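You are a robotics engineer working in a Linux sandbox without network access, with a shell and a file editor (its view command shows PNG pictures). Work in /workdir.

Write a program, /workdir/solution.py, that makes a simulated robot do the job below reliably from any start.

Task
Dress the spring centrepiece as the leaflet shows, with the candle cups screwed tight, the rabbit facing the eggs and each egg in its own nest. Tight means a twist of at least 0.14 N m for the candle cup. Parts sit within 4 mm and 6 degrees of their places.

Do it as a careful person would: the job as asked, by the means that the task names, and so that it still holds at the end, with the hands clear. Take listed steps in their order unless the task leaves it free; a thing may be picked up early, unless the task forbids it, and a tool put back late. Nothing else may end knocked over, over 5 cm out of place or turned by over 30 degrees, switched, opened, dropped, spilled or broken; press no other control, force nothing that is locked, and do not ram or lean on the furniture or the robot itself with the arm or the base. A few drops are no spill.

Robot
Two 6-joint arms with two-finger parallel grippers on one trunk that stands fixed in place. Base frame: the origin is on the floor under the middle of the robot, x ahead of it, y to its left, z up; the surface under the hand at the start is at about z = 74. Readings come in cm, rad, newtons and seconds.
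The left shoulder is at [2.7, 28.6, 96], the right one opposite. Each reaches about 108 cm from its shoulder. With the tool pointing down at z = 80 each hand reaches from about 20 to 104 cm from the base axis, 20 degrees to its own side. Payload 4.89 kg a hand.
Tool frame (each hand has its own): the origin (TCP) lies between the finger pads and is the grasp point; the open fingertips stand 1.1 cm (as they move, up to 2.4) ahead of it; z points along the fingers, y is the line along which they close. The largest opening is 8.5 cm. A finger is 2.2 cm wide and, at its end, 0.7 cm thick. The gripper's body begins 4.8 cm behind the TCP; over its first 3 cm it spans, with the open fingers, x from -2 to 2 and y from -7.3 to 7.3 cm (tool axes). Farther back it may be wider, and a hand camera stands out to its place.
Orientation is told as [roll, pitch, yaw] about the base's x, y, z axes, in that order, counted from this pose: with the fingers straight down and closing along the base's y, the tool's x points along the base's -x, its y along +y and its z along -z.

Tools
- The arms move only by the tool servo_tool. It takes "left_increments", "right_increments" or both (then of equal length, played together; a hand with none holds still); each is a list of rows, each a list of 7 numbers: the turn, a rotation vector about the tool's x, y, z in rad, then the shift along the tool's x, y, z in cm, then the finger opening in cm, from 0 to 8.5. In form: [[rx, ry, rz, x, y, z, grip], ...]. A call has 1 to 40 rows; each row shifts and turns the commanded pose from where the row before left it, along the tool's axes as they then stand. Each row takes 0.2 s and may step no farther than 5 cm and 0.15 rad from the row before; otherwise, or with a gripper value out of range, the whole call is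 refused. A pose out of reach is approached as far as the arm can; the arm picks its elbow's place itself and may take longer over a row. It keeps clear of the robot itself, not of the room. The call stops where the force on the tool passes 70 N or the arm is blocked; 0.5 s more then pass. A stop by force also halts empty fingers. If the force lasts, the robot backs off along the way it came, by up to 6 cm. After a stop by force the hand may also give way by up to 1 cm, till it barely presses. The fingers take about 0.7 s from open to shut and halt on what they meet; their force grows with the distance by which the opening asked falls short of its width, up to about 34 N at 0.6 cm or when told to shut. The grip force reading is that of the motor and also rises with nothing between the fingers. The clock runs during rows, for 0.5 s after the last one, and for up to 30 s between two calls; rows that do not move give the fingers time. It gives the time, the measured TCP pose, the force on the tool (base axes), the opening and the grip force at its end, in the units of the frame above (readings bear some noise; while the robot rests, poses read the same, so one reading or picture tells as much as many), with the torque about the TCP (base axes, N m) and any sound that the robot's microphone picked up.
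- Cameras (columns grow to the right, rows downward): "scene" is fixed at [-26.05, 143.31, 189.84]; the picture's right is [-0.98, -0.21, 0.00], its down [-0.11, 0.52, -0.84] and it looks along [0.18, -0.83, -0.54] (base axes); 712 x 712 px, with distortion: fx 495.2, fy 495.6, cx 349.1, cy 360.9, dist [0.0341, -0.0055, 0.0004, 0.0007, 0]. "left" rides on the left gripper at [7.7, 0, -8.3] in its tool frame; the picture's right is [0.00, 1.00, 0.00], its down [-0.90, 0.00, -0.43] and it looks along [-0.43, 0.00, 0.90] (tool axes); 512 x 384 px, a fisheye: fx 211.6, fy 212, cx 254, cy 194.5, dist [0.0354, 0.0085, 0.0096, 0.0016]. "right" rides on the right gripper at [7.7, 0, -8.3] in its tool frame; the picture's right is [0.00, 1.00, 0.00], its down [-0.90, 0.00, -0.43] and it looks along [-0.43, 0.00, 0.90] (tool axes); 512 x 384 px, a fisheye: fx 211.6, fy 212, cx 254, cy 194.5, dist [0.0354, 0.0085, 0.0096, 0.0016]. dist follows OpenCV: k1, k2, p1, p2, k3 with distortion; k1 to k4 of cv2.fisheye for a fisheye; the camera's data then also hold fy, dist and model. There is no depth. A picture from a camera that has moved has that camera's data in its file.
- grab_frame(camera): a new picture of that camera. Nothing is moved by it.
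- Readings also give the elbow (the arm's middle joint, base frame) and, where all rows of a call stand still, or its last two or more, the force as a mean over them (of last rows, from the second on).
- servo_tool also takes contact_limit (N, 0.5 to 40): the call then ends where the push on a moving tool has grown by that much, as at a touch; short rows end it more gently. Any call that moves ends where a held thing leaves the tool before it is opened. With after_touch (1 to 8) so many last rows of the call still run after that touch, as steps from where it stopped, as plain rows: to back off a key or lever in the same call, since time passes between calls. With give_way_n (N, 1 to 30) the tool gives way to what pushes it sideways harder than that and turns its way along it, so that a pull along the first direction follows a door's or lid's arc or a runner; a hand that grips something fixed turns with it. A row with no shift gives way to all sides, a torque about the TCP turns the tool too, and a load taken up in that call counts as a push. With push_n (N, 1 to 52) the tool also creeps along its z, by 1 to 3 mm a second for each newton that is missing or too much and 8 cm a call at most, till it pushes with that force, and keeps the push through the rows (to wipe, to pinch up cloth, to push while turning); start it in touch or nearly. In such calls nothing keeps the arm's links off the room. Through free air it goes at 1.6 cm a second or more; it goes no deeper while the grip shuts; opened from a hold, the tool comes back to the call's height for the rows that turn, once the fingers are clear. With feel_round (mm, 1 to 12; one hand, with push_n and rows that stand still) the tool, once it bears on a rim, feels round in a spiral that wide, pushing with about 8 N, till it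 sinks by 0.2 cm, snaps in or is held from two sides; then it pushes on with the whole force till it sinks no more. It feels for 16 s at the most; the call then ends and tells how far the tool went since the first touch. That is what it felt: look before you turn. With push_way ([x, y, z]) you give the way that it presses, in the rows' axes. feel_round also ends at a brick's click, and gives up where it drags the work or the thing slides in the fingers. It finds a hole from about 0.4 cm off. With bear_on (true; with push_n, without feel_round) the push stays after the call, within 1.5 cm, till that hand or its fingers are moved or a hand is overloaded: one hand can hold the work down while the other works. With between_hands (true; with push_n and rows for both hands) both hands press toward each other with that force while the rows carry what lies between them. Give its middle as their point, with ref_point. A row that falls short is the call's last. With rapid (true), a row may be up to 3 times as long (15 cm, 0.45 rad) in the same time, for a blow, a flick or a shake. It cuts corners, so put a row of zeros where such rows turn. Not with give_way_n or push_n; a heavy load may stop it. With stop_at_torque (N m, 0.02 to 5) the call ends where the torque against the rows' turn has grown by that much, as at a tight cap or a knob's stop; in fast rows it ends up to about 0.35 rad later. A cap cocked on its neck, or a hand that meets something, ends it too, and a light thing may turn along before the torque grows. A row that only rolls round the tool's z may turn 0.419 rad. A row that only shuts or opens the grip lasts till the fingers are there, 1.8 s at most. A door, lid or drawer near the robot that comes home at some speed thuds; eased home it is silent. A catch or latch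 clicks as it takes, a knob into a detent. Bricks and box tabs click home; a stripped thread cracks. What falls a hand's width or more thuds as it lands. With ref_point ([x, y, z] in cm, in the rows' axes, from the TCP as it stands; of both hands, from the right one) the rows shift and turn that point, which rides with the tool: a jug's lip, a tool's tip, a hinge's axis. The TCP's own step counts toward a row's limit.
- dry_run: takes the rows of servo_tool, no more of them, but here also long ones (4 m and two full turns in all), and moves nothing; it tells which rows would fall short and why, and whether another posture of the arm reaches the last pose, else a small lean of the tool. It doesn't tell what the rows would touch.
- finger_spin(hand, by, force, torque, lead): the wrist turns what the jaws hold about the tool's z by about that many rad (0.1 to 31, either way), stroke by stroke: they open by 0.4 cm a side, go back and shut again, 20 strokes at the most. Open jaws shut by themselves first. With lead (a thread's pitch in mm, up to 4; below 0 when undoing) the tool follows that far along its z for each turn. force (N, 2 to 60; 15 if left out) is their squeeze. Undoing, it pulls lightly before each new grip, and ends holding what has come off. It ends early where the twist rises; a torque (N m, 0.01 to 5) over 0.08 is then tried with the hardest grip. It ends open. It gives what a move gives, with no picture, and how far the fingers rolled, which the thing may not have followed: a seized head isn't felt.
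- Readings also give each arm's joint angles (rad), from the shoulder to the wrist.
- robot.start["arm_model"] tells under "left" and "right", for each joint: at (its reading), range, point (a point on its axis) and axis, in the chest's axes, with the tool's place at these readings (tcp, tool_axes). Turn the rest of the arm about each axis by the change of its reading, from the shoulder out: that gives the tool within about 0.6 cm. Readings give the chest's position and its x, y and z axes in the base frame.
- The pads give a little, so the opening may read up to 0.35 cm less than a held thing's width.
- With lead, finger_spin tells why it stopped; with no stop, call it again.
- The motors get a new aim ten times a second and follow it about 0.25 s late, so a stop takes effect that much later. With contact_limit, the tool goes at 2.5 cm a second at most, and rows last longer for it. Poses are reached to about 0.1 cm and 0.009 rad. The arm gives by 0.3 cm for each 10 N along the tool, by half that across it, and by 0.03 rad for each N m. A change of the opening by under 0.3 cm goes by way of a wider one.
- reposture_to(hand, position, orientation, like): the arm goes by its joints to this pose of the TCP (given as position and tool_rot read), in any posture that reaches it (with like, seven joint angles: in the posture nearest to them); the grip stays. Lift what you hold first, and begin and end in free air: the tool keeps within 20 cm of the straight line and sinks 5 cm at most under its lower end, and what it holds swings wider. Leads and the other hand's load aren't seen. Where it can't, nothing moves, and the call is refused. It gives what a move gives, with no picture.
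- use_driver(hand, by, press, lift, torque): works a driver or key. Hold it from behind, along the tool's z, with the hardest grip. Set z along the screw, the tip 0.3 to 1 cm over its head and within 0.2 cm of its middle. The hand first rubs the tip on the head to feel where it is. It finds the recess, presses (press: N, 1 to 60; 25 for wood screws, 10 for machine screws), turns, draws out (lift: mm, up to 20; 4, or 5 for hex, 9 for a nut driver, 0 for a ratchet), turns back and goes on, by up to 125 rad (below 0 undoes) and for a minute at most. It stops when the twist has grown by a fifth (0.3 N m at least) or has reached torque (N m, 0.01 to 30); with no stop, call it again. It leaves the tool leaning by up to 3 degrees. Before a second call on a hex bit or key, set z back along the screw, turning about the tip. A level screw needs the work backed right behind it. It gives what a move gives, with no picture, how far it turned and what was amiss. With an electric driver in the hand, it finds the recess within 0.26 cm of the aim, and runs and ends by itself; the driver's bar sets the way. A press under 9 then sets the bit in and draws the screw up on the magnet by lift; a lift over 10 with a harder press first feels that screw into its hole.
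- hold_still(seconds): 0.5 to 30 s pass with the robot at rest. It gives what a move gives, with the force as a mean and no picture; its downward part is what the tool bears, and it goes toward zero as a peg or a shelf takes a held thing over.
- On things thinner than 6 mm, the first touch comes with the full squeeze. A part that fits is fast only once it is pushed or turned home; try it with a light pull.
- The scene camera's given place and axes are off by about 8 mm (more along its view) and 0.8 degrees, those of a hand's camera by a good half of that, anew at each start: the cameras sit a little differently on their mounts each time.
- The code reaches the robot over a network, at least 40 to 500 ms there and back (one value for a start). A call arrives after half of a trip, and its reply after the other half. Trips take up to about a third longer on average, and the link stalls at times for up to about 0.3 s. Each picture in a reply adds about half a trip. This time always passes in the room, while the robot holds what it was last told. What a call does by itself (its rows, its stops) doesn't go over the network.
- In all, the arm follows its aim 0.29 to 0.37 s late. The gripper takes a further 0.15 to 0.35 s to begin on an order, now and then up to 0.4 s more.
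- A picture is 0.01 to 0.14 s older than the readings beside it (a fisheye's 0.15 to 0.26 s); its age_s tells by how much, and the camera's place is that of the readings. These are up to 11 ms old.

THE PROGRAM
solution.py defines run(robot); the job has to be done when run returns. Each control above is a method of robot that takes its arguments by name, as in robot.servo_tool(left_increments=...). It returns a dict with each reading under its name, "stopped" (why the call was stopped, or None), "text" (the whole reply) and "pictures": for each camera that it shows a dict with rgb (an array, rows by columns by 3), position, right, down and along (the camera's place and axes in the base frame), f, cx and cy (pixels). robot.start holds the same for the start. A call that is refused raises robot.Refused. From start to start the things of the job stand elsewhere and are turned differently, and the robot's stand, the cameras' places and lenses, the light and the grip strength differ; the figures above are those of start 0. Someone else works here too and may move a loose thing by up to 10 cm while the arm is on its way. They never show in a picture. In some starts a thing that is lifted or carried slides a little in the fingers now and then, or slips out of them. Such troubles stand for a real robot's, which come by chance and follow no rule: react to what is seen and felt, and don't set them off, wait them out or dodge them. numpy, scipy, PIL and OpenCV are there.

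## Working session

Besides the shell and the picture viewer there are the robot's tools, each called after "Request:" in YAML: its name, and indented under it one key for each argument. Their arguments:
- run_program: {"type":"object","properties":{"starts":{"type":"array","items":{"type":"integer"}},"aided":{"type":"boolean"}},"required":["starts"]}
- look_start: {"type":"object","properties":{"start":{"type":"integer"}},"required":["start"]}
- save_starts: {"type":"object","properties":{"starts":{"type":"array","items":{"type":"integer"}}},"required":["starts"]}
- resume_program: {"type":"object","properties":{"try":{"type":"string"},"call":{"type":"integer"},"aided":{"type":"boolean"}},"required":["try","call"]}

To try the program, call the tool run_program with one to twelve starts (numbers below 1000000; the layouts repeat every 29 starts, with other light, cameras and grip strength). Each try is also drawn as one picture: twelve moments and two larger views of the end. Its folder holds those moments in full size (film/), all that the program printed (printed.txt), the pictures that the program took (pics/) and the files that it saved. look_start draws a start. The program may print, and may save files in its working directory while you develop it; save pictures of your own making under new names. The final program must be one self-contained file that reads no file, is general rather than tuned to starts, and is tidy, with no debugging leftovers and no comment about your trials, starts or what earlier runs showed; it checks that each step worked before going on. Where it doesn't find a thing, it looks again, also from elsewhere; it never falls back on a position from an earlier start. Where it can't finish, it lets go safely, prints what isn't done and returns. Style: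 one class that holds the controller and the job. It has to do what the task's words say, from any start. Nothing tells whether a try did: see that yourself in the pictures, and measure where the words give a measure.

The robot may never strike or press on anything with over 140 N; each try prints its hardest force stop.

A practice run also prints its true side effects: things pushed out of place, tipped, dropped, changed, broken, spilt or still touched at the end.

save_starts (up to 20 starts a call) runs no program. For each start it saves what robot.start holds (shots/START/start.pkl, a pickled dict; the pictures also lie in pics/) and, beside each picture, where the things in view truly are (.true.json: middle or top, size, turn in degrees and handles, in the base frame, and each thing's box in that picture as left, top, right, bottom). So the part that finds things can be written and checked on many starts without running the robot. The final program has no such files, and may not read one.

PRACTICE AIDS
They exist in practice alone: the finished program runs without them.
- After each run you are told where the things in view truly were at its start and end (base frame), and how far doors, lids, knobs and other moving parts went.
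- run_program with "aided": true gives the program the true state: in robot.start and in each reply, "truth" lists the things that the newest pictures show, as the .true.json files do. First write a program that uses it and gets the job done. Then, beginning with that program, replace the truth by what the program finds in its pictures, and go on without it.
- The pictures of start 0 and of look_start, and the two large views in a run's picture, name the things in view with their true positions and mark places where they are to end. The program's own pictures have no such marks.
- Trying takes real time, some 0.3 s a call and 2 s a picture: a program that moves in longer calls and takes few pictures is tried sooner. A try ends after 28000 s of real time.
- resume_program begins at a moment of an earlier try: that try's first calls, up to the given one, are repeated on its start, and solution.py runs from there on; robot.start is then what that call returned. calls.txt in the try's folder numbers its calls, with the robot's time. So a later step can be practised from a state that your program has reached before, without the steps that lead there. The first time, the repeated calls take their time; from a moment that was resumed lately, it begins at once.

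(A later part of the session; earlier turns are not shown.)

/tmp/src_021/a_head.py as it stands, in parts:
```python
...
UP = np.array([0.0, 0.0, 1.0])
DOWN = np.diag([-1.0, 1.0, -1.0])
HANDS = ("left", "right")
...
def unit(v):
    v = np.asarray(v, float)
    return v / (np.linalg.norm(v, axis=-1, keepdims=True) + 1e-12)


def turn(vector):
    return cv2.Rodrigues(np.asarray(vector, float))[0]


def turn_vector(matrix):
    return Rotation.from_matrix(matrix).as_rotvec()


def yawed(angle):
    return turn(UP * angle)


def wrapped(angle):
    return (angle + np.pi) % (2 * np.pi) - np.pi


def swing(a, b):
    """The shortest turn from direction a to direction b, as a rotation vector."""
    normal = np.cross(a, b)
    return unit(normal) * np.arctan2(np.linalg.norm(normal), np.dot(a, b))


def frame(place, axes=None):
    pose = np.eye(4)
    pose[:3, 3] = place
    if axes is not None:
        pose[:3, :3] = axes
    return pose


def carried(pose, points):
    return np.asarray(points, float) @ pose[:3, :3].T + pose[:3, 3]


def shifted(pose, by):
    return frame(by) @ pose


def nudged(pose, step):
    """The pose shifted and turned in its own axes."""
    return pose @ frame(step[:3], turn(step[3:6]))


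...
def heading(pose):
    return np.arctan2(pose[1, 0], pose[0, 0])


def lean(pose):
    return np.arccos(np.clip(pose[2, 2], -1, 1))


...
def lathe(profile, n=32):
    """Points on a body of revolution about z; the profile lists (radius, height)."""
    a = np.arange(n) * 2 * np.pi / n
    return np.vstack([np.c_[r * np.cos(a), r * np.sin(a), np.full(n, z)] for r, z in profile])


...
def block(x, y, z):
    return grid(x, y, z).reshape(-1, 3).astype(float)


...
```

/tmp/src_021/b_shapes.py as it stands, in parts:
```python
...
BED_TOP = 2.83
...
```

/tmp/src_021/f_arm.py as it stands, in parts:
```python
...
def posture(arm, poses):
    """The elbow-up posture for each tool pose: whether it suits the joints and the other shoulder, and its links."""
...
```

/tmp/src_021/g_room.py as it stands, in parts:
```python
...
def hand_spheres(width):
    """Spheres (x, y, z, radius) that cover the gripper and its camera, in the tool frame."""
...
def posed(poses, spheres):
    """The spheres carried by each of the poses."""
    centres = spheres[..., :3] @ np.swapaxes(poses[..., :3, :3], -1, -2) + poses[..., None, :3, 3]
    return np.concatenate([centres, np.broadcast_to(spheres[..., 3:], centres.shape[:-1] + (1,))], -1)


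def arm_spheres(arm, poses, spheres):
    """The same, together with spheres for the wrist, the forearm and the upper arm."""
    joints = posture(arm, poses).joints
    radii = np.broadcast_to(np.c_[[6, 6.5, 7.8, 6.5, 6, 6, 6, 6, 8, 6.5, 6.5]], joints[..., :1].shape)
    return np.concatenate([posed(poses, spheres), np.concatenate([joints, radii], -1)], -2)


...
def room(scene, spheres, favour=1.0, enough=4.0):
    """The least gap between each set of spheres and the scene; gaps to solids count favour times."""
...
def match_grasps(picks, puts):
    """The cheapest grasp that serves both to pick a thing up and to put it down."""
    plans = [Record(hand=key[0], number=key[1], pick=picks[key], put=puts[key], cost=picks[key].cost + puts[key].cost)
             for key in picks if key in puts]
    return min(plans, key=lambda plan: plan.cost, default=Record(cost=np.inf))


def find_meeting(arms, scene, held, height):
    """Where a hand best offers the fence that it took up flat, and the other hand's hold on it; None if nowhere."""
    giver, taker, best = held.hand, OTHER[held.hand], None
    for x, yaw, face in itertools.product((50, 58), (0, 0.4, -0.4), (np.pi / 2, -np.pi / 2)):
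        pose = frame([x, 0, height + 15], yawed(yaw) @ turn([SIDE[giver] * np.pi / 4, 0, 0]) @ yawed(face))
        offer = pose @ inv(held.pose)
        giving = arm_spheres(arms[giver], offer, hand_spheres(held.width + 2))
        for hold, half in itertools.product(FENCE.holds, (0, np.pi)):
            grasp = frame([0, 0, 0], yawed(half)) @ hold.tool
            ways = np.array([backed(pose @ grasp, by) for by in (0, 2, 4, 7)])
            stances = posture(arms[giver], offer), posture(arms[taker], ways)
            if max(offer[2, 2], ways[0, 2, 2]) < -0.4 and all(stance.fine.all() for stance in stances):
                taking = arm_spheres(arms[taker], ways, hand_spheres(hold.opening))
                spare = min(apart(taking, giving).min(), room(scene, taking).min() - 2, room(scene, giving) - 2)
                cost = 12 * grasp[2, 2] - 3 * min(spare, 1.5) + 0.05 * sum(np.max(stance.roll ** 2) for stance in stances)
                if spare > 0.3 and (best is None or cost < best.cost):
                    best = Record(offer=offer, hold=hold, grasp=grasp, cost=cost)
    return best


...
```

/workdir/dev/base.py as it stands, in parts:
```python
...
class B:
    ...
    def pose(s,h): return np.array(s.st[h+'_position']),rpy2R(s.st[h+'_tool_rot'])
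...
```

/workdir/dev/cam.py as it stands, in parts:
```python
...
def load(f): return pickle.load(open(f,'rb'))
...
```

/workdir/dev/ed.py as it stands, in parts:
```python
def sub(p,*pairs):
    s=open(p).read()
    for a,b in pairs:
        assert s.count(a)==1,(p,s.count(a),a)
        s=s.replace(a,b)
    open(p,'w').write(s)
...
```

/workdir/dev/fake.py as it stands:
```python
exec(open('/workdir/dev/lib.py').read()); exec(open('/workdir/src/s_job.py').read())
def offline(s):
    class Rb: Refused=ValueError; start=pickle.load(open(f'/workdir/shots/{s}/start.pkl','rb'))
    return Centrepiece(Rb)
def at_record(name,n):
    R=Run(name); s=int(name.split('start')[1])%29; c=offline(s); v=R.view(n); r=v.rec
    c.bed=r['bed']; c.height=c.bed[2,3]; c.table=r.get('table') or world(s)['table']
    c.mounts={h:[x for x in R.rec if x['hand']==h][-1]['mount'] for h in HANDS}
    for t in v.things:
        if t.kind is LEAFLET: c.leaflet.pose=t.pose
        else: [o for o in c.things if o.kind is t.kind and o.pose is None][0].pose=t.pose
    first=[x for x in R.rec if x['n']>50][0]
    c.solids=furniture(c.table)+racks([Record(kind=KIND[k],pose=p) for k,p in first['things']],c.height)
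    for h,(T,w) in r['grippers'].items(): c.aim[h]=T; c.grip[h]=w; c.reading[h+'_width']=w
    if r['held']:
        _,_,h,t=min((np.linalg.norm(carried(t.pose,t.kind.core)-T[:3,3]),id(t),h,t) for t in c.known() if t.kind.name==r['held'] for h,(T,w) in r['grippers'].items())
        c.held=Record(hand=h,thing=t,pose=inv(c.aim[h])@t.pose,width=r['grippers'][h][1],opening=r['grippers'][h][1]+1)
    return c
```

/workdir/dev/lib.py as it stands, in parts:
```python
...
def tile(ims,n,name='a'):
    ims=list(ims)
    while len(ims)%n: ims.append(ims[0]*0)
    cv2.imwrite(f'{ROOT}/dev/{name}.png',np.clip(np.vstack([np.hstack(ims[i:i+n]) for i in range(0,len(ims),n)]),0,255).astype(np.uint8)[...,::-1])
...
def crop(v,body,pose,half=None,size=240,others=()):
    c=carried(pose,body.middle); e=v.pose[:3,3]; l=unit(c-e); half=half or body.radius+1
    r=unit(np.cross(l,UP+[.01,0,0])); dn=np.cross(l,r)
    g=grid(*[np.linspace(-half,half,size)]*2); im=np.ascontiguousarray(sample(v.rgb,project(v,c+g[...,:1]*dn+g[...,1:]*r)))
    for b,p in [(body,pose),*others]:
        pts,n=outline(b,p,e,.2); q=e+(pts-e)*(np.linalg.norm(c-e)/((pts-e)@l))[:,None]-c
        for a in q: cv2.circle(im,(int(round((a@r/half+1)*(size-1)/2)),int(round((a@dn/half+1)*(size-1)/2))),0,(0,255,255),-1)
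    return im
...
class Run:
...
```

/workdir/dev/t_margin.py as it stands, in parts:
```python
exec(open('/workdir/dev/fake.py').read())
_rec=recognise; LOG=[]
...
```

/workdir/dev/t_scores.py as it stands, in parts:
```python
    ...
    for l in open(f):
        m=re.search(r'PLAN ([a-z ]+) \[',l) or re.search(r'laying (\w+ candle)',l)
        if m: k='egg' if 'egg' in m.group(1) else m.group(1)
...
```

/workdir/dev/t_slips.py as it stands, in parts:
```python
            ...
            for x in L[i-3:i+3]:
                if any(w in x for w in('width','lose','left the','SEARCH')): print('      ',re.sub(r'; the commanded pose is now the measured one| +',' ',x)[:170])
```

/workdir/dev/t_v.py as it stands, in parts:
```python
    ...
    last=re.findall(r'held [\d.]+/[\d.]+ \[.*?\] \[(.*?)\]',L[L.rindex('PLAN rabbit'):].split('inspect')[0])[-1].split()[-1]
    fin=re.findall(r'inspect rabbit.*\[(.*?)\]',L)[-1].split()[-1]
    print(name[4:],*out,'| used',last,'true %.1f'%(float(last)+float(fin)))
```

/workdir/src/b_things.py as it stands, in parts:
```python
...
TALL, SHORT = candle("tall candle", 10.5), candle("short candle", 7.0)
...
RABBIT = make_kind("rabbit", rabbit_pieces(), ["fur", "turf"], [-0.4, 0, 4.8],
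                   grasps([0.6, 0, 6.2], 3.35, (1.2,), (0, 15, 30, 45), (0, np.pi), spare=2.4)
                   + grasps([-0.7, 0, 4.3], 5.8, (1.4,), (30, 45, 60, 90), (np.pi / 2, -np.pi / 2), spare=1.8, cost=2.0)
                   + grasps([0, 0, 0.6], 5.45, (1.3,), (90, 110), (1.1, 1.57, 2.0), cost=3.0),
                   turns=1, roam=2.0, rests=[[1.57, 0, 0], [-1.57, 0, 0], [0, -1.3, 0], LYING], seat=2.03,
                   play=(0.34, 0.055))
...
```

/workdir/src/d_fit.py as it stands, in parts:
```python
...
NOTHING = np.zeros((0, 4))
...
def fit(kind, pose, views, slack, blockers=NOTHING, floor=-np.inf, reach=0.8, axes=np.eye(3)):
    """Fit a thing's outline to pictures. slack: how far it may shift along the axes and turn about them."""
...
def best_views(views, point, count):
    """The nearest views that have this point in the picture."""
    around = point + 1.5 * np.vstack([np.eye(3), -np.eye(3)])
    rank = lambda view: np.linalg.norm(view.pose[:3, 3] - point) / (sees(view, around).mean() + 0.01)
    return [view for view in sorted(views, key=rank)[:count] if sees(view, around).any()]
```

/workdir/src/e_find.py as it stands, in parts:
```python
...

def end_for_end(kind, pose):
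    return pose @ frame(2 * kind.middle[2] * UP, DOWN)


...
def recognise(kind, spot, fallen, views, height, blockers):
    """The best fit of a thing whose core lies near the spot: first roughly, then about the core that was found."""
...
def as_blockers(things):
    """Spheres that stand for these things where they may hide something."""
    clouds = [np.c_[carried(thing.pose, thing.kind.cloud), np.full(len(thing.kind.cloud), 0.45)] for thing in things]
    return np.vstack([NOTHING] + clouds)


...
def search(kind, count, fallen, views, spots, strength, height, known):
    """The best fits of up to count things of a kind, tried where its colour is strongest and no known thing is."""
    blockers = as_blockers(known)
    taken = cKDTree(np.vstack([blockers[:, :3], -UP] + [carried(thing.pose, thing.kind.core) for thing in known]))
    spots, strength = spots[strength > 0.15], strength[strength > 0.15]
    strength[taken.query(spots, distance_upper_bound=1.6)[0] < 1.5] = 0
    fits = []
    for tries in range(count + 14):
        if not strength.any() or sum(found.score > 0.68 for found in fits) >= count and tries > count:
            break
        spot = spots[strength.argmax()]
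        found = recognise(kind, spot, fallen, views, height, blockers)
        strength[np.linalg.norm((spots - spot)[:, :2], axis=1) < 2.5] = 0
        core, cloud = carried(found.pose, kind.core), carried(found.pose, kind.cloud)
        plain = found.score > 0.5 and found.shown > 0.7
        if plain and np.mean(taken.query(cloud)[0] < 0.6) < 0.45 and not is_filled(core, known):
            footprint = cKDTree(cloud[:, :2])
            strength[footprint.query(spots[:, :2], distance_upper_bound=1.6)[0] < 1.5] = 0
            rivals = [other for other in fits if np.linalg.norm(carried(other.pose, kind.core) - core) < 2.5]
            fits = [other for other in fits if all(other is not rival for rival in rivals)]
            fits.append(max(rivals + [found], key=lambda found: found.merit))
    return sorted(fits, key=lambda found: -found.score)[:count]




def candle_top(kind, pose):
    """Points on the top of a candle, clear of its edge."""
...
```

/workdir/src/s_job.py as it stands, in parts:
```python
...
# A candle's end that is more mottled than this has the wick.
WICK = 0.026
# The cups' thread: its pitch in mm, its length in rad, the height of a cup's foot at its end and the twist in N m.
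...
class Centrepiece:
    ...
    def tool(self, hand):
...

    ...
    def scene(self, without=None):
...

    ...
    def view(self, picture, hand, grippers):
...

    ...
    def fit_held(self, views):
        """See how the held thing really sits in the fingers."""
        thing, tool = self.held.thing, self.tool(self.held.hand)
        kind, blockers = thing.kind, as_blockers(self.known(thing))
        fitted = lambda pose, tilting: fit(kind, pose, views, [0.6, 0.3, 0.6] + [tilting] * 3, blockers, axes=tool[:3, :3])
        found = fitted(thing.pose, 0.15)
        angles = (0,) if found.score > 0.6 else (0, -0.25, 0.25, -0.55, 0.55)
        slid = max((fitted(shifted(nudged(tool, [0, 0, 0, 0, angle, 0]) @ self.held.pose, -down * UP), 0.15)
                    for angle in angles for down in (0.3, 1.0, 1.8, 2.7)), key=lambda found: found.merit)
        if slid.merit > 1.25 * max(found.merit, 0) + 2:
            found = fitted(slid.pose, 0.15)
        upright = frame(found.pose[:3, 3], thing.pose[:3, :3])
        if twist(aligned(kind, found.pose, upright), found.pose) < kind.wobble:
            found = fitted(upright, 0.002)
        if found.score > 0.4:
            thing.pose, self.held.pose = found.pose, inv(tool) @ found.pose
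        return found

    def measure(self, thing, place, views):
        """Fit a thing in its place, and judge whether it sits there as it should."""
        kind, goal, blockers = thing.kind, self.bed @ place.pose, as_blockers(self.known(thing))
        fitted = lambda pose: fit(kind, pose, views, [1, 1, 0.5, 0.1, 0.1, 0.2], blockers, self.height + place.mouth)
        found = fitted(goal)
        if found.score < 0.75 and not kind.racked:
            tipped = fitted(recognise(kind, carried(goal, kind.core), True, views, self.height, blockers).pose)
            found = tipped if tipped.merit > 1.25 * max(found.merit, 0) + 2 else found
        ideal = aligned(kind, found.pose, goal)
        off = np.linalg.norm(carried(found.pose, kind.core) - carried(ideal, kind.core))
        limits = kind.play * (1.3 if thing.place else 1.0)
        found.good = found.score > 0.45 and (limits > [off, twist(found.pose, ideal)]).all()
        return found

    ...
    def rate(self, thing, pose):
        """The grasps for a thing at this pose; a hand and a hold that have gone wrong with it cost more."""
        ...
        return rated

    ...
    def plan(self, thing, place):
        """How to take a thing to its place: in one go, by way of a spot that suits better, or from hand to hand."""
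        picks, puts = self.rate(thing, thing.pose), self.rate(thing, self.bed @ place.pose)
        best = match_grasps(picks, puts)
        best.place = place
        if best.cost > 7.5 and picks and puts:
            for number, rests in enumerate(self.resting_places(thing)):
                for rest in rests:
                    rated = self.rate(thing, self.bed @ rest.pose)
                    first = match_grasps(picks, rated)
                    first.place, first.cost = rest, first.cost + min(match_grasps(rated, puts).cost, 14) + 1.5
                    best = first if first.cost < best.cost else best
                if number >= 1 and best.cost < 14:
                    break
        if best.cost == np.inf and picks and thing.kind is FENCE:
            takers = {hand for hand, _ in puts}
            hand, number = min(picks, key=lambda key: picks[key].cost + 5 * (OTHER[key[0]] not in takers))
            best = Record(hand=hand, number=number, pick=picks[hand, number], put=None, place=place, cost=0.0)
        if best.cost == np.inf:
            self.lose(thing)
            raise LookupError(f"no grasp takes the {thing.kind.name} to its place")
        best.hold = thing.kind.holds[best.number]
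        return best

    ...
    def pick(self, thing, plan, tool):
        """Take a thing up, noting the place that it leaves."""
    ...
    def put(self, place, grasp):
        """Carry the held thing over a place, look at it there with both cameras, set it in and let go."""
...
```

```bash
cd /workdir; cat > /tmp/a.py <<'E'
exec(open('/workdir/dev/fake.py').read())
R=Run('023_start65'); ns=[n for n in R.by if 690<n<726]; print(ns)
ims=[]
for n in ns[:4]:
    v=R.view(n); t=[t for t in v.things if t.kind is RABBIT]
    im=crop(v,RABBIT,t[0].pose,half=8,size=330); cv2.putText(im,str(n),(4,16),0,.6,(255,255,0),2); ims.append(im); print(t[0].pose)
ns=[n for n in R.by if 590<n<644]; print(ns)
for n in ns[:12]:
    v=R.view(n); t=[t for t in v.things if t.kind is TALL]
    if not t: continue
    im=crop(v,TALL,t[0].pose,half=8,size=330); cv2.putText(im,str(n),(4,16),0,.6,(255,255,0),2); ims.append(im)
tile(ims[:12],4)
E
python /tmp/a.py; sed -n '/^\[599 /,/REVIEW/p' runs/023_start65/log.txt | cut -c1-200
```

```text
[691, 694, 701, 702, 707, 708, 711, 718, 719, 724, 725]
[[ 0.01 -0.    1.   51.1 ]
 [ 1.   -0.   -0.01 41.74]
 [ 0.    1.    0.   76.87]
 [ 0.    0.    0.    1.  ]]
[[ 0.02  0.19  0.98 51.71]
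 [ 0.95  0.29 -0.08 42.87]
 [-0.3   0.94 -0.17 76.95]
 [ 0.    0.    0.    1.  ]]
[[ 0.    0.    1.   51.13]
 [ 1.    0.   -0.   41.79]
 [-0.    1.   -0.   79.25]
 [ 0.    0.    0.    1.  ]]
[[ 0.    0.    1.   51.13]
 [ 1.    0.   -0.   41.79]
 [-0.    1.   -0.   79.25]
 [ 0.    0.    0.    1.  ]]
[593, 596, 599, 603, 606, 613, 614, 619, 620, 624, 628, 636, 637, 642, 643]
[599 1534] SEARCH tall candle [89.95 36.92 77.01] (array([89.96, 36.92, 75.95]), 89)
[603 1548] WICK tall candle bottom 0.0102 looked
[603 1548] WICK tall candle top 0.0260 unseen
[603 1548] PLAN tall candle [88.6  31.85 76.02] lean 91 left RELAY [20.58 45.36  2.  ] cost 11.1 tilt 1 0 room 2.0 2.0 cpu 550
[606 1559]   near 0.92 [ 0.02 -0.02 -0.03] [ 0.9 -0.2  0.3] 
[609 1567]   width 3.95 3.95
[614 1576]   held 0.90/1.3 [-0.01 -0.01  0.06] [-0.6  1.   1.1] bed [0. 0.] 
[615 1580]   lower True [-0.07  0.01 -0.03] [0.5, -0.3, -0.4]
[624 1594] WICK tall candle bottom 0.0407 looked
[624 1594] WICK tall candle top 0.0260 unseen
[624 1594] PLAN tall candle [90.63 37.57 75.82] lean 89 left  [2.4  7.8  4.67] cost 6.1 tilt 32 57 room 1.9 2.0 cpu 553
[628 1604]   near 0.91 [ 0.01 -0.02  0.06] [ 0.1 -0.2 -0.1] 
[631 1612]   width 3.97 3.97
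[637 1625]   held 0.88/1.3 [0.07 0.1  0.16] [ 0. -0. -0.] bed [0. 0.] 
[638 1630]   lower True [ 0.07 -0.01  0.26] [0.2, 0.6, 1.6]
[643 1635]   inspect tall candle True 0.85/1.5 [ 0.06 -0.03  0.01] [ 0.2 -0.7  0. ]
[643 1635] REVIEW
```

View /workdir/dev/a.png

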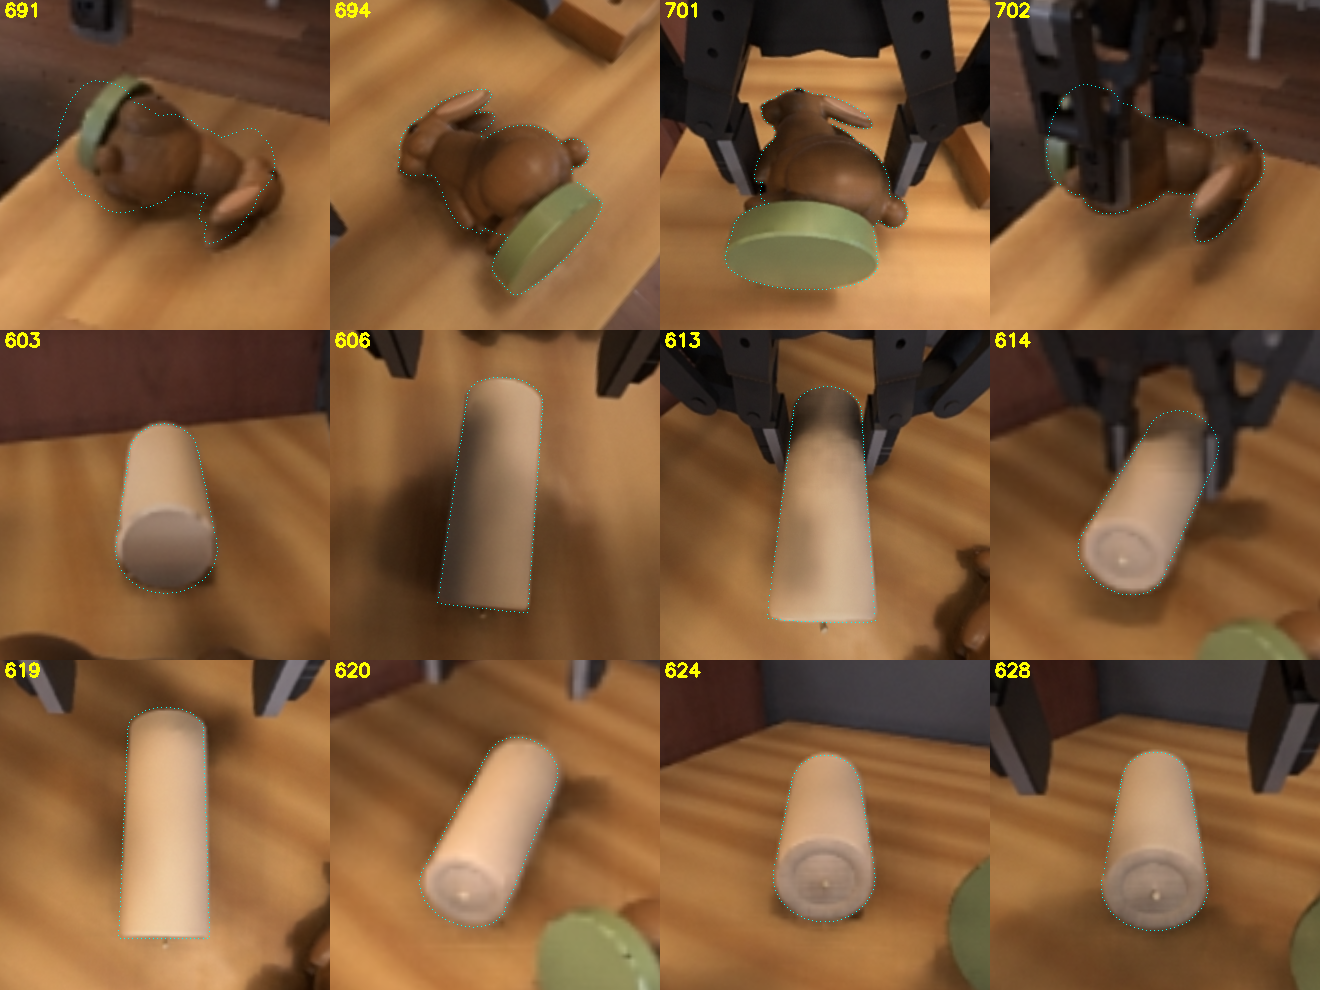

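```bash
cd /workdir; cat > /tmp/a.py <<'E'
exec(open('/workdir/dev/fake.py').read())
for run,n in (('023_start65',694),('023_start65',205)):
    c=at_record(run,n if n>300 else 214)
    t=[t for t in c.things if t.kind is RABBIT][0]
    if t.pose is None:
        t.pose=[x for x in Run(run).view(677).things if x.kind is RABBIT][0].pose
    print(t.pose)
    picks=c.rate(t,t.pose); puts=c.rate(t,c.bed@c.places[5].pose)
    tl=lambda T:np.degrees(np.arccos(min(1,-T[2,2])))
    for k,g in picks.items(): print('pick',k,RABBIT.holds[k[1]].width,'holdtilt %.0f'%tl(RABBIT.holds[k[1]].tool),'tilt %.0f cost %.1f room %.1f'%(tl(g.tool),g.cost,g.room))
    for k,g in puts.items(): print('put',k,RABBIT.holds[k[1]].width,'tilt %.0f cost %.1f room %.1f'%(tl(g.tool),g.cost,g.room))
    sc=c.scene(t)
    for i,h in enumerate(RABBIT.holds):
        T=t.pose@h.tool
        if T[2,2]<-0.3: print(i,h.width,'holdtilt %.0f tilt %.0f'%(tl(h.tool),tl(T)),'room',room(sc,posed(T[None],hand_spheres(h.opening)),3.0,2.0),[ (bool(posture(c.arms[a],T).fine),float(room(sc,arm_spheres(c.arms[a],T[None],NOTHING))[0].round(1))) for a in HANDS])
E
python /tmp/a.py
```

```text
[[ 0.02  0.19  0.98 51.71]
 [ 0.95  0.29 -0.08 42.87]
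 [-0.3   0.94 -0.17 76.95]
 [ 0.    0.    0.    1.  ]]
pick ('left', np.int64(21)) 5.8 holdtilt 90 tilt 20 cost 3.2 room 2.0
pick ('left', np.int64(22)) 5.8 holdtilt 90 tilt 20 cost 2.6 room 2.0
pick ('left', np.int64(33)) 5.45 holdtilt 110 tilt 44 cost 31.4 room -0.5
pick ('left', np.int64(36)) 5.45 holdtilt 90 tilt 20 cost 4.1 room 2.0
pick ('left', np.int64(37)) 5.45 holdtilt 110 tilt 20 cost 4.0 room 2.0
pick ('left', np.int64(40)) 5.45 holdtilt 90 tilt 12 cost 4.0 room 2.0
pick ('left', np.int64(41)) 5.45 holdtilt 110 tilt 12 cost 3.9 room 2.0
put ('left', np.int64(4)) 3.35 tilt 15 cost 7.3 room 0.2
put ('left', np.int64(5)) 3.35 tilt 30 cost 1.6 room 1.3
put ('left', np.int64(6)) 3.35 tilt 45 cost 2.3 room 1.7
put ('left', np.int64(7)) 3.35 tilt 45 cost 1.7 room 1.7
put ('left', np.int64(8)) 3.35 tilt 30 cost 1.1 room 1.3
put ('left', np.int64(9)) 3.35 tilt 15 cost 6.8 room 0.2
put ('right', np.int64(4)) 3.35 tilt 15 cost 7.3 room 0.2
put ('right', np.int64(5)) 3.35 tilt 30 cost 1.6 room 1.3
put ('right', np.int64(6)) 3.35 tilt 45 cost 2.3 room 1.7
put ('right', np.int64(7)) 3.35 tilt 45 cost 1.6 room 1.7
put ('right', np.int64(8)) 3.35 tilt 30 cost 1.0 room 1.3
put ('right', np.int64(9)) 3.35 tilt 15 cost 6.7 room 0.2
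18 5.8 holdtilt 30 tilt 71 room [-12.59] [(True, -0.7), (False, 3.2)]
19 5.8 holdtilt 45 tilt 57 room [-2.19] [(True, -1.2), (False, 2.0)]
20 5.8 holdtilt 60 tilt 43 room [1.65] [(True, -2.0), (False, 3.8)]
21 5.8 holdtilt 90 tilt 20 room [2.] [(True, 4.0), (False, 4.0)]
22 5.8 holdtilt 90 tilt 20 room [2.] [(True, 4.0), (False, 4.0)]
23 5.8 holdtilt 60 tilt 43 room [1.65] [(True, -2.0), (False, 3.8)]
24 5.8 holdtilt 45 tilt 57 room [1.09] [(True, -1.2), (False, 2.0)]
25 5.8 holdtilt 30 tilt 71 room [-0.61] [(True, -0.7), (False, 3.2)]
32 5.45 holdtilt 90 tilt 46 room [-0.69] [(True, -0.5), (False, -0.5)]
33 5.45 holdtilt 110 tilt 44 room [-0.48] [(True, 4.0), (False, 0.1)]
36 5.45 holdtilt 90 tilt 20 room [2.] [(True, 4.0), (False, 3.9)]
37 5.45 holdtilt 110 tilt 20 room [2.] [(True, 4.0), (False, 1.8)]
40 5.45 holdtilt 90 tilt 12 room [2.] [(True, 4.0), (False, 4.0)]
41 5.45 holdtilt 110 tilt 12 room [2.] [(True, 4.0), (False, 3.6)]
[[ 0.01  0.17  0.99 80.24]
 [ 0.96  0.28 -0.06 24.35]
 [-0.28  0.95 -0.16 76.91]
 [ 0.    0.    0.    1.  ]]
put ('left', np.int64(2)) 3.35 tilt 15 cost 2.2 room 2.0
put ('left', np.int64(3)) 3.35 tilt 0 cost 1.1 room 2.0
put ('left', np.int64(4)) 3.35 tilt 15 cost 1.2 room 2.0
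put ('left', np.int64(5)) 3.35 tilt 30 cost 1.6 room 2.0
put ('left', np.int64(6)) 3.35 tilt 45 cost 2.3 room 2.0
put ('left', np.int64(7)) 3.35 tilt 45 cost 1.7 room 2.0
put ('left', np.int64(8)) 3.35 tilt 30 cost 1.1 room 2.0
put ('left', np.int64(9)) 3.35 tilt 15 cost 0.7 room 2.0
put ('left', np.int64(10)) 3.35 tilt 0 cost 0.6 room 2.0
put ('left', np.int64(11)) 3.35 tilt 15 cost 1.6 room 2.0
put ('right', np.int64(2)) 3.35 tilt 15 cost 1.4 room 2.0
put ('right', np.int64(3)) 3.35 tilt 0 cost 1.2 room 2.0
put ('right', np.int64(4)) 3.35 tilt 15 cost 1.2 room 2.0
put ('right', np.int64(5)) 3.35 tilt 30 cost 1.6 room 2.0
put ('right', np.int64(6)) 3.35 tilt 45 cost 2.3 room 2.0
put ('right', np.int64(7)) 3.35 tilt 45 cost 1.6 room 2.0
put ('right', np.int64(8)) 3.35 tilt 30 cost 1.0 room 2.0
put ('right', np.int64(9)) 3.35 tilt 15 cost 0.6 room 2.0
put ('right', np.int64(10)) 3.35 tilt 0 cost 0.5 room 2.0
put ('right', np.int64(11)) 3.35 tilt 15 cost 0.7 room 2.0
18 5.8 holdtilt 30 tilt 70 room [-11.93] [(False, -6.0), (False, -10.7)]
19 5.8 holdtilt 45 tilt 56 room [-1.44] [(False, -2.9), (False, -6.0)]
20 5.8 holdtilt 60 tilt 42 room [-0.32] [(False, 1.7), (False, -4.4)]
21 5.8 holdtilt 90 tilt 19 room [-0.64] [(False, 4.0), (False, 4.0)]
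22 5.8 holdtilt 90 tilt 19 room [-0.64] [(True, 4.0), (False, 4.0)]
23 5.8 holdtilt 60 tilt 42 room [-0.32] [(False, 1.7), (False, -4.4)]
24 5.8 holdtilt 45 tilt 56 room [-0.07] [(False, -2.9), (False, -6.0)]
25 5.8 holdtilt 30 tilt 70 room [-0.05] [(False, -6.0), (False, -10.7)]
32 5.45 holdtilt 90 tilt 44 room [-0.63] [(True, 2.8), (False, 4.0)]
33 5.45 holdtilt 110 tilt 44 room [-0.5] [(False, -0.4), (False, 4.0)]
36 5.45 holdtilt 90 tilt 19 room [-0.58] [(False, 4.0), (False, 4.0)]
37 5.45 holdtilt 110 tilt 20 room [0.02] [(False, 4.0), (False, 4.0)]
40 5.45 holdtilt 90 tilt 12 room [-1.75] [(False, 4.0), (False, 4.0)]
41 5.45 holdtilt 110 tilt 13 room [-0.58] [(False, 4.0), (False, 4.0)]
```

```bash
cd /workdir; cat > dev/t_yaw.py <<'E'
exec(open('/workdir/dev/lib.py').read())
import re
def yaw_of(p,goal): return np.degrees(wrapped(heading(p)-heading(goal)))
for name in sys.argv[1:]:
    R=Run(name); L=open(R.dir+'/log.txt').read().split('\n'); k=None; print(name)
    for l in L:
        m=re.search(r'PLAN ([a-z ]+) \[',l)
        if m: k=m.group(1)
        if ('held' in l and k=='rabbit' and 'left the' not in l) or 'inspect rabbit' in l:
            n=int(l[1:].split()[0]); ns=[x for x in R.by if x<=n]
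            if 'held' in l or (n-1 in R.by): ns=ns[-2:]
            else: ns=ns[-6:] if 'REVIEW' in '\n'.join(L[:L.index(l)]) else ns[-3:]
            vs=[R.view(x) for x in ns]; v=vs[-1]; bed=v.rec['bed']; goal=bed@frame([2.18,0,2.03],yawed(np.pi))
            if len(vs)==6: vs=best_views(vs,carried(goal,RABBIT.core),4)
            t=[t for t in v.things if t.kind is RABBIT][0]; bl=as_blockers([o for o in v.things if o is not t])
            p0=t.pose if 'held' in l else goal; out=[]
            for d in (-8,-4,0,4,8):
                p=p0@frame([0,0,0],yawed(np.radians(d)))
                f=fit(RABBIT,p,vs,[1,1,.5,.1,.1,.2],bl,-np.inf if 'held' in l else bed[2,3]+BED_TOP)
                g=fit(RABBIT,f.pose,vs,[1,1,.5,.1,.1,.2],bl,-np.inf if 'held' in l else bed[2,3]+BED_TOP,0.3)
                out.append('%5.1f>%5.1f(%3.0f)'%(yaw_of(f.pose,goal),yaw_of(g.pose,goal),g.merit))
            print('  ',n,'held' if 'held' in l else 'in  ',len(vs),*out)
E
time python dev/t_yaw.py 023_start68 023_start64 017_start12 017_start13 016_start6 2>&1 | tail -50
```

```text
023_start68
   202 held 2  -0.3>  0.2( 36)   0.1>  0.5( 35)   0.9>  1.0( 35)   1.2>  0.7( 35)   2.4>  1.5( 36)
   208 in   2  -3.9> -4.2( 41)  -4.0> -4.3( 41)  -3.6> -4.2( 40)  -2.9> -3.7( 39)  -2.2> -3.2( 38)
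   218 in   3  -5.0> -4.9( 83)  -4.9> -4.8( 83)  -4.7> -4.9( 82)  -4.6> -4.8( 82)  -4.0> -4.7( 82)
   230 held 2  -5.8> -5.4( 34)  -5.5> -5.3( 34)  -3.0> -3.8( 37)   0.9> -2.6( 46)   3.9> -0.7( 40)
   235 held 2  -1.1> -0.8( 51)   0.0>  0.1( 51)   0.1>  0.2( 51)   0.3>  0.2( 51)   0.6>  0.3( 50)
   241 in   2   2.1>  3.2( 51)   2.7>  3.1( 53)   3.1>  3.2( 52)   3.2>  3.1( 52)   3.5>  3.2( 52)
   252 in   3  -0.1>  1.8( 48)   2.3>  3.0( 53)   3.7>  4.1( 56)   4.4>  4.5( 54)   5.0>  4.8( 55)
   263 held 2  -3.0> -2.0( 34)  -1.6> -1.4( 31)   3.0>  3.1( 33)   3.1>  3.6( 32)   4.0>  1.5( 46)
   269 in   2   0.4>  0.9( 51)   0.6>  1.0( 51)   0.7>  1.1( 51)   0.9>  1.1( 51)   1.7>  1.5( 52)
   675 in   4   0.7>  1.3(104)   1.2>  1.5(107)   1.3>  1.5(107)   1.4>  1.4(107)   1.7>  1.6(107)
023_start64
   209 held 2  -3.5> -3.3( 46)  -3.2> -3.2( 46)  -3.1> -3.2( 46)  -2.9> -3.1( 46)  -2.5> -3.3( 46)
   214 held 2  -0.8> -0.3( 48)  -0.4> -0.2( 47)  -0.2> -0.2( 47)   0.0> -0.2( 48)   0.5> -0.1( 47)
   220 in   2  -2.8> -1.2( 44)   0.1>  0.1( 43)   0.7> -0.0( 43)   0.7> -0.0( 43)   2.1>  1.7( 45)
   680 in   4   1.8>  2.0(103)   1.9>  2.1(103)   2.0>  2.1(102)   2.2>  2.2(103)   2.3>  2.2(103)
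Traceback (most recent call last):
  File "/workdir/dev/t_yaw.py", line 5, in <module>
    R=Run(name); L=open(R.dir+'/log.txt').read().split('\n'); k=None; print(name)
  File "<string>", line 62, in __init__
FileNotFoundError: [Errno 2] No such file or directory: '/workdir/runs/017_start12/records.pkl'
real	0m28.862s
user	0m35.547s
sys	0m0.355s
```

```bash
cd /workdir; ls -d runs/01[67]*; cat > dev/t_yaw2.py <<'E'
exec(open('/workdir/dev/lib.py').read())
import re,multiprocessing as mp
cv2.setNumThreads(1)
def yaw_of(p,goal): return np.degrees(wrapped(heading(p)-heading(goal)))
def one(name):
    R=Run(name); L=open(R.dir+'/log.txt').read().split('\n'); k=None; out=[name]; rng=np.random.default_rng(0); cases=[]
    for i,l in enumerate(L):
        m=re.search(r'PLAN ([a-z ]+) \[',l)
        if m: k=m.group(1); relay='RELAY' in l
        if k=='rabbit' and not relay and re.search(r'  held \d',l):
            nxt=[x for x in L[i+1:i+5] if 'servo_tool' not in x]
            if 'lower True' not in nxt[0] or 'inspect' not in nxt[1]: continue
            n=int(l[1:].split()[0]); vs=[R.view(x) for x in (n-1,n)]; v=vs[-1]; bed=v.rec['bed']; goal=bed@frame([2.18,0,2.03],yawed(np.pi))
            t=[t for t in v.things if t.kind is RABBIT][0]; bl=as_blockers([o for o in v.things if o is not t])
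            d=[np.array(x.split(),float) for x in re.findall(r'\[(.*?)\]',l)[1:3]]
            used=frame(carried(t.pose,RABBIT.core)+d[0],turn(np.radians(d[1])))@shifted(t.pose,-carried(t.pose,RABBIT.core))
            fs=[fit(RABBIT,used,vs,[1,1,.5,.1,.1,.2],bl,reach=.3)]
            for j in range(24):
                b=max(fs,key=lambda f:f.merit).pose; c=carried(b,RABBIT.core)
                p=frame(c+rng.normal(0,.15,3),turn(rng.normal(0,[.03,.03,.07])))@shifted(b,-c)
                fs.append(fit(RABBIT,p,vs,[1,1,.5,.1,.1,.2],bl,reach=[.3,.5][j%2]))
            b=max(fs,key=lambda f:f.merit)
            final=float(re.findall(r'\[(.*?)\]',nxt[1])[2].split()[2])
            out.append('  %d used %.0f best %.0f score %.2f d %s %s predicted %.1f final %.1f'%(n,fs[0].merit,b.merit,b.score,carried(b.pose,RABBIT.core)-carried(used,RABBIT.core),np.degrees(turn_vector(b.pose[:3,:3]@used[:3,:3].T)).round(1),yaw_of(b.pose,used),final))
    return '\n'.join(out)
names=[os.path.basename(os.path.dirname(f)) for p in sys.argv[1:] for f in sorted(glob.glob(f'/workdir/runs/{p}*/records.pkl'))]
with mp.Pool(2) as P:
    for o in P.imap(one,names): print(o,flush=True)
E
time OMP_NUM_THREADS=1 python dev/t_yaw2.py 017 020 023 2>&1 | tail -70
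```

```text
runs/016_start0
runs/016_start12
runs/016_start2
runs/016_start5
runs/016_start6
runs/016_start7
runs/016_start8
runs/016_start9
runs/017_start13
runs/017_start14
runs/017_start15
runs/017_start16
runs/017_start17
runs/017_start18
runs/017_start19
runs/017_start20
017_start13
  183 used 38 best 38 score 0.66 d [-0.01  0.06 -0.03] [ 0.5 -0.4 -2.1] predicted -2.1 final 2.4
017_start14
  200 used 39 best 39 score 0.65 d [-0.01 -0.    0.01] [-0.  -0.2 -0. ] predicted -0.0 final 1.5
017_start15
  178 used 34 best 36 score 0.61 d [-0.   -0.03  0.05] [0.2 0.5 0.5] predicted 0.6 final -0.7
017_start16
  166 used 29 best 31 score 0.64 d [-0.  0.  0.] [ 0.   0.  -0.3] predicted -0.3 final -0.2
017_start17
  200 used 38 best 38 score 0.65 d [ 0.06  0.15 -0.07] [-2.3  0.5  0.4] predicted 0.4 final -0.4
017_start18
  195 used 36 best 36 score 0.66 d [ 0.02 -0.   -0.  ] [ 0.   0.5 -0.4] predicted -0.4 final 1.3
017_start19
  172 used 45 best 46 score 0.65 d [ 0.01 -0.02  0.01] [0.3 0.3 0.7] predicted 0.7 final -1.7
017_start20
  202 used 38 best 39 score 0.66 d [ 0.03  0.01 -0.  ] [-0.1  0.3  1. ] predicted 1.0 final 3.0
020_start21
  280 used 37 best 37 score 0.65 d [-0.03 -0.01 -0.01] [ 0.5 -0.5  0.6] predicted 0.6 final -0.0
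020_start22
  208 used 35 best 35 score 0.65 d [ 0.06 -0.02  0.  ] [0.9 1.1 3.4] predicted 3.4 final -1.1
020_start23
  191 used 36 best 41 score 0.65 d [-0.12 -0.06  0.02] [-0.8  1.5 -1.2] predicted -1.3 final -0.2
020_start24
  384 used 33 best 33 score 0.60 d [-0.    0.01 -0.01] [ 0.3 -0.2 -0.4] predicted -0.4 final -0.9
020_start25
  217 used 38 best 38 score 0.65 d [ 0.09  0.07 -0.03] [-0.8  1.2 -0.5] predicted -0.5 final 0.3
020_start26
  240 used 34 best 35 score 0.62 d [-0.01  0.05 -0.06] [ 1.5 -0.8  0.3] predicted 0.3 final 3.0
  275 used 42 best 42 score 0.67 d [-0.01  0.01  0.02] [-0.2  0.1 -0.3] predicted -0.3 final -0.2
023_start64
  214 used 47 best 47 score 0.70 d [-0. -0. -0.] [-0.  -0.  -0.4] predicted -0.4 final 0.5
023_start65
023_start66
  184 used 46 best 46 score 0.74 d [0.01 0.01 0.  ] [-0.   0.3  0.5] predicted 0.5 final -2.7
023_start67
023_start68
  202 used 35 best 36 score 0.62 d [ 0.02  0.01 -0.01] [-0.2  0.4 -0.2] predicted -0.2 final -3.3
  235 used 49 best 51 score 0.69 d [ 0.04  0.03 -0.01] [-0.6  0.6 -1.5] predicted -1.5 final 3.2
  263 used 44 best 46 score 0.65 d [ 0.01 -0.04  0.01] [-0.3  0.4 -0.2] predicted -0.2 final 0.8
023_start69
  171 used 39 best 39 score 0.67 d [-0.05 -0.05  0.04] [ 0.4 -0.9  1. ] predicted 1.0 final -0.6
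023_start70
  188 used 1 best 16 score 0.42 d [-0.34  0.2   0.7 ] [-3.5  1.3  0.7] predicted 0.7 final -38.6
  370 used 32 best 36 score 0.66 d [0.21 0.08 0.08] [-2.5  4.2  3.7] predicted 3.7 final 3.4
  404 used 47 best 50 score 0.70 d [ 0.07  0.01 -0.07] [-0.6  1.3  1.7] predicted 1.7 final 2.9
023_start71
  209 used 39 best 39 score 0.66 d [0.   0.1  0.01] [-1.4 -0.4 -4.1] predicted -4.1 final -1.2
real	0m56.847s
user	1m45.648s
sys	0m1.008s
```

```bash
cd /workdir; cp -r src /tmp/src_023; cat dev/ed.py; cat > /tmp/e.py <<'E'
exec(open('/workdir/dev/ed.py').read())
sub('/workdir/src/s_job.py',
('WICK = 0.026','WICK = 0.021'),
('''        angles = (0,) if found.score > 0.6 else (0, -0.25, 0.25, -0.55, 0.55)
        slid = max((fitted(shifted(nudged(tool, [0, 0, 0, 0, angle, 0]) @ self.held.pose, -down * UP), 0.15)
                    for angle in angles for down in (0.3, 1.0, 1.8, 2.7)), key=lambda found: found.merit)
''','''        slips = block([0.3, 1.0, 1.8, 2.7], [0], [0])
        if found.score < 0.6:
            slips = block([-0.8, 0.3, 1.0, 1.8, 2.7], [0, -0.25, 0.25, -0.55, 0.55], spins(kind))
        starts = [shifted(nudged(tool, [0, 0, 0, 0, angle, 0]) @ nudged(self.held.pose, [0, 0, 0, 0, 0, spin]), -down * UP)
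                  for down, angle, spin in slips]
        slid = max((fitted(pose, 0.15) for pose in starts), key=lambda found: found.merit)
'''),
('''            tipped = fitted(recognise(kind, carried(goal, kind.core), True, views, self.height, blockers).pose)
            found = tipped if tipped.merit > 1.25 * max(found.merit, 0) + 2 else found
''','''            starts = [recognise(kind, carried(goal, kind.core), True, views, self.height, blockers).pose]
            starts += [nudged(goal, [x, y, 0.6, 0.22 * y, -0.22 * x, spin])
                       for x, y, _ in lathe([(0.7, 0)], 6) for spin in spins(kind)]
            tipped = max(map(fitted, starts), key=lambda found: found.merit)
            found = fitted(tipped.pose) if tipped.merit > 1.25 * max(found.merit, 0) + 2 else found
'''),
('''                    first.place, first.cost = rest, first.cost + min(match_grasps(rated, puts).cost, 14) + 1.5
''','''                    first.place, first.cost = rest, first.cost + onward_cost(thing.kind, rated, puts) + 1.5
'''))
sub('/workdir/src/g_room.py',
('''def find_meeting(''','''def onward_cost(kind, picks, puts):
    """What it takes to get a thing on from a resting place: in one go, or by standing it up first."""
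    righting = [grasp.cost + 7 for (_, number), grasp in picks.items() if kind.holds[number].tool[2, 2] < -0.45]
    return min([match_grasps(picks, puts).cost, 16] + righting)


def find_meeting('''))
sub('/workdir/src/e_find.py',
('''def end_for_end(''','''def spins(kind):
    """Turns about its own axis from which to start fitting a thing that may have twisted."""
    return [0, -0.35, 0.35] if kind.turns == 1 else [0]


def end_for_end('''),
('''[:count]




def candle_top''','''[:count]


def candle_top'''))
E
python /tmp/e.py; printf '\n\n' >> src/e_find.py; tail -5 src/e_find.py | cat -A | cut -c1-60; for f in src/*.py; do echo $f; tail -3 $f | cat -A | cut -c1-30; done
cat > /tmp/a.py <<'E'
exec(open('/workdir/dev/fake.py').read())
c=offline(10); a=c.arms['left']; print(a, 'span at limit',np.sqrt(a.upper**2+a.fore**2+2*a.upper*a.fore*np.cos(2.417)))
print(c.robot.start['arm_model']['left']['range'])
h,poses,aim=pickle.load(open(glob.glob('/workdir/runs/023_start68/short*.pkl')[0],'rb'))
print([round(float(posture(a,p).span),1) for p in poses])
R=Run('023_start70')
for n in (183,188):
    c=at_record('023_start70',n); vs=[R.view(n-1),R.view(n)]; b=c.held.thing.pose; t=time.time(); f=c.fit_held(vs)
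    print(n,'%.1fs'%(time.time()-t),f.score,f.merit,f.pose[:3,3]-b[:3,3],np.degrees(turn_vector(f.pose[:3,:3]@b[:3,:3].T)))
for ns in ((193,194),(197,201,205)):
    c=at_record('023_start70',ns[-1]); vs=[R.view(n) for n in ns]; th=[t for t in c.things if t.kind is RABBIT][0]; t=time.time(); f=c.measure(th,c.places[5],vs); b=c.bed@c.places[5].pose
    print(ns,'%.1fs'%(time.time()-t),f.good,f.score,f.merit,f.pose[:3,3]-b[:3,3],np.degrees(turn_vector(f.pose[:3,:3]@b[:3,:3].T)))
c=at_record('023_start65',694); th=[t for t in c.things if t.kind is RABBIT][0]; tl=lambda T:np.degrees(np.arccos(min(1,-T[2,2])))
for i in range(4):
    t=time.time(); p=c.plan(th,c.places[5]); print('%.1fs'%(time.time()-t),p.hand,p.cost,tl(p.pick.tool),tl(p.put.tool),(c.bed@p.place.pose)[:3,3],(c.bed@p.place.pose)[:3,2]); th.pose=c.bed@p.place.pose
    if lean(th.pose)>1: th.pose=shifted(th.pose@frame([0,0,0],turn([.16*np.sign(th.pose[2,1]),0,0])@yawed(-.3*np.sign(th.pose[2,1]))),.2*UP); print(th.pose)
    if p.place is c.places[5]: break
E
python /tmp/a.py
```

```text
def sub(p,*pairs):
    s=open(p).read()
    for a,b in pairs:
        assert s.count(a)==1,(p,s.count(a),a)
        s=s.replace(a,b)
    open(p,'w').write(s)
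def span(p,start,end,new):
    s=open(p).read(); assert s.count(start)==1,start; i=s.index(start); j=s.index(end,i+1); open(p,'w').write(s[:i]+new+s[j:])
    u, v = (pixels - pixels.mean(0)).T$
    light, smooth = sample(view.tones[..., 0], pixels), np.c
    return np.std(light - smooth @ np.linalg.lstsq(smooth, l
$
$
src/a_head.py
    return (points @ out.T - (
$
$
src/b_shapes.py
    return pieces$
$
$
src/b_things.py
         (TALL, 1), (SHORT, 1)
$
$
src/c_cam.py
    return (*unpack(solved), [
$
$
src/d_fit.py
    return [view for view in s
$
$
src/e_find.py
    return np.std(light - smoo
$
$
src/f_arm.py
            for k in range(1, 
$
$
src/g_room.py
    return np.array(poses)$
$
$
src/s_job.py
$
def run(robot):$
    Centrepiece(robot).run()$
namespace(root=array([ 6.01, 41.98, 95.99]), offset=np.float64(-13.397133551970237), upper=np.float64(42.5028613839062), fore=np.float64(39.205787239251165), wrist=np.float64(9.999798000000004), tool=np.float64(24.20264830034346)) span at limit 29.12302736996474
[[-2.96706, 2.96706], [-1.65806, 1.95477], [0.0, 0.0], [0.03491, 2.86234], [-1.15192, 4.76475], [-2.96706, 2.96706], [-3.05433, 3.05433]]
[32.7, 31.5, 30.3, 29.1, 27.9, 26.6]
183 8.8s 0.351293968480853 7.447224182756235 [-0.09 -0.04 -0.14] [0.43 0.02 2.26]
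188 8.8s 0.3025684837963668 -0.7453574252392388 [-0.07 -0.04 -0.05] [-0.17  1.64  0.52]
(193, 194) 7.3s False 0.6372640898554511 62.24357819221838 [-0.68 -0.39  0.6 ] [ -6.14   9.54 -17.84]
(197, 201, 205) 12.9s False 0.617546768484487 76.54057520343025 [-0.7  -0.41  0.69] [ -6.26   9.59 -18.95]
8.5s left 16.40289413477839 20.27009792575782 0.045626164461467694 [51.04 41.74 76.76] [ 1. -0.  0.]
[[-0.05  0.15  0.99 51.04]
 [ 0.96  0.3  -0.   41.74]
 [-0.29  0.94 -0.16 76.96]
 [ 0.    0.    0.    1.  ]]
8.3s left 16.362394485120937 19.394394411059512 0.045626164461467694 [51.04 41.74 76.76] [ 1. -0.  0.]
[[-0.05  0.15  0.99 51.04]
 [ 0.96  0.3  -0.   41.74]
 [-0.29  0.94 -0.16 76.96]
 [ 0.    0.    0.    1.  ]]
7.7s left 16.362394485120937 19.394394411059512 0.045626164461467694 [51.04 41.74 76.76] [ 1. -0.  0.]
[[-0.05  0.15  0.99 51.04]
 [ 0.96  0.3  -0.   41.74]
 [-0.29  0.94 -0.16 76.96]
 [ 0.    0.    0.    1.  ]]
8.3s left 16.362394485120937 19.394394411059512 0.045626164461467694 [51.04 41.74 76.76] [ 1. -0.  0.]
[[-0.05  0.15  0.99 51.04]
 [ 0.96  0.3  -0.   41.74]
 [-0.29  0.94 -0.16 76.96]
 [ 0.    0.    0.    1.  ]]
```

```bash
cd /workdir; cat > /tmp/e.py <<'E'
exec(open('/workdir/dev/ed.py').read())
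sub('/workdir/dev/fake.py',("c.aim[h]=T; c.grip[h]=w;","c.aim[h]=T; c.grip[h]=w; c.reading[h+'_position']=T[:3,3]; c.reading[h+'_tool_rot']=Rotation.from_matrix(T[:3,:3]@DOWN).as_euler('xyz');"))
E
python /tmp/e.py; cat > /tmp/a.py <<'E'
exec(open('/workdir/dev/fake.py').read())
g=block(np.arange(-5,4,.15),np.arange(-3.2,3.2,.15),np.arange(0,10.2,.15)); ins=np.zeros(len(g),bool)
for p in RABBIT.pieces:
    e=ConvexHull(p).equations; lo,hi=p.min(0),p.max(0); m=((g>=lo)&(g<=hi)).all(1); ins[m]|=(g[m]@e[:,:3].T+e[:,3]).max(1)<0
com=g[ins].mean(0); print('com',com)
rng=np.random.default_rng(0); H=RABBIT.corners[ConvexHull(RABBIT.corners).vertices]-com
res=[]
for i in range(400):
    u=unit(rng.normal(size=3))
    for s in np.geomspace(.06,.004,120):
        c=unit(u+s*rng.normal(size=(30,3))); h=-(H@c.T).min(0); k=h.argmin()
        if h[k]<-(H@u).min(): u=c[k]
    for r in res:
        if r[0]@u>.985: r[1]+=1; break
    else: res.append([u,1,-(H@u).min()])
for u,n,h in sorted(res,key=lambda r:-r[1]): print(u,n,'h %.2f'%h,'lean %.0f'%np.degrees(np.arccos(u[2])),'rest',swing(u,UP))
import re
for f in sorted(glob.glob('/workdir/runs/02*/records.pkl')):
    seen=[]
    for r in pickle.load(open(f,'rb')):
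        for k,p in r['things']:
            if k=='rabbit' and lean(p)>.6 and r['held']!='rabbit' and not any(s@p[2,:3]>.98 for s in seen): seen.append(p[2,:3]); print(f.split('/')[-2],r['n'],p[2,:3],p[:3,3])
E
python /tmp/a.py
```

```text
com [-0.46  0.    3.98]
[-0.22 -0.97 -0.12] 188 h 2.47 lean 97 rest [-1.65  0.38  0.  ]
[-0.33  0.93 -0.16] 136 h 2.38 lean 99 rest [ 1.64  0.57 -0.  ]
[-0.  0.  1.] 38 h 3.98 lean 0 rest [ 0.  0. -0.]
[ 0.81  0.59 -0.02] 38 h 3.16 lean 91 rest [ 0.94 -1.28  0.  ]
021_start27 233 [ 0.06 -0.97 -0.22] [70.34 -0.99 80.27]
021_start27 403 [-0.13 -0.98 -0.13] [69.62 -0.8  79.83]
021_start28 204 [-0.22  0.97 -0.1 ] [59.55  9.86 76.81]
021_start37 198 [-0.21 -0.97 -0.09] [64.18 -2.04 79.64]
021_start37 779 [ 0.19 -0.97 -0.16] [68.2   1.19 79.63]
023_start65 496 [-0.28  0.95 -0.16] [80.24 24.35 76.91]
023_start65 690 [0. 1. 0.] [51.1  41.74 76.87]
023_start67 529 [-0.99  0.03 -0.1 ] [69.77 -6.74 78.87]
023_start67 959 [-0.07 -1.    0.01] [60.7  -6.09 78.69]
023_start67 999 [0.05 0.99 0.11] [61.01 -7.49 79.17]
023_start71 183 [-0.12 -0.98 -0.13] [71.34 -6.04 79.74]
```

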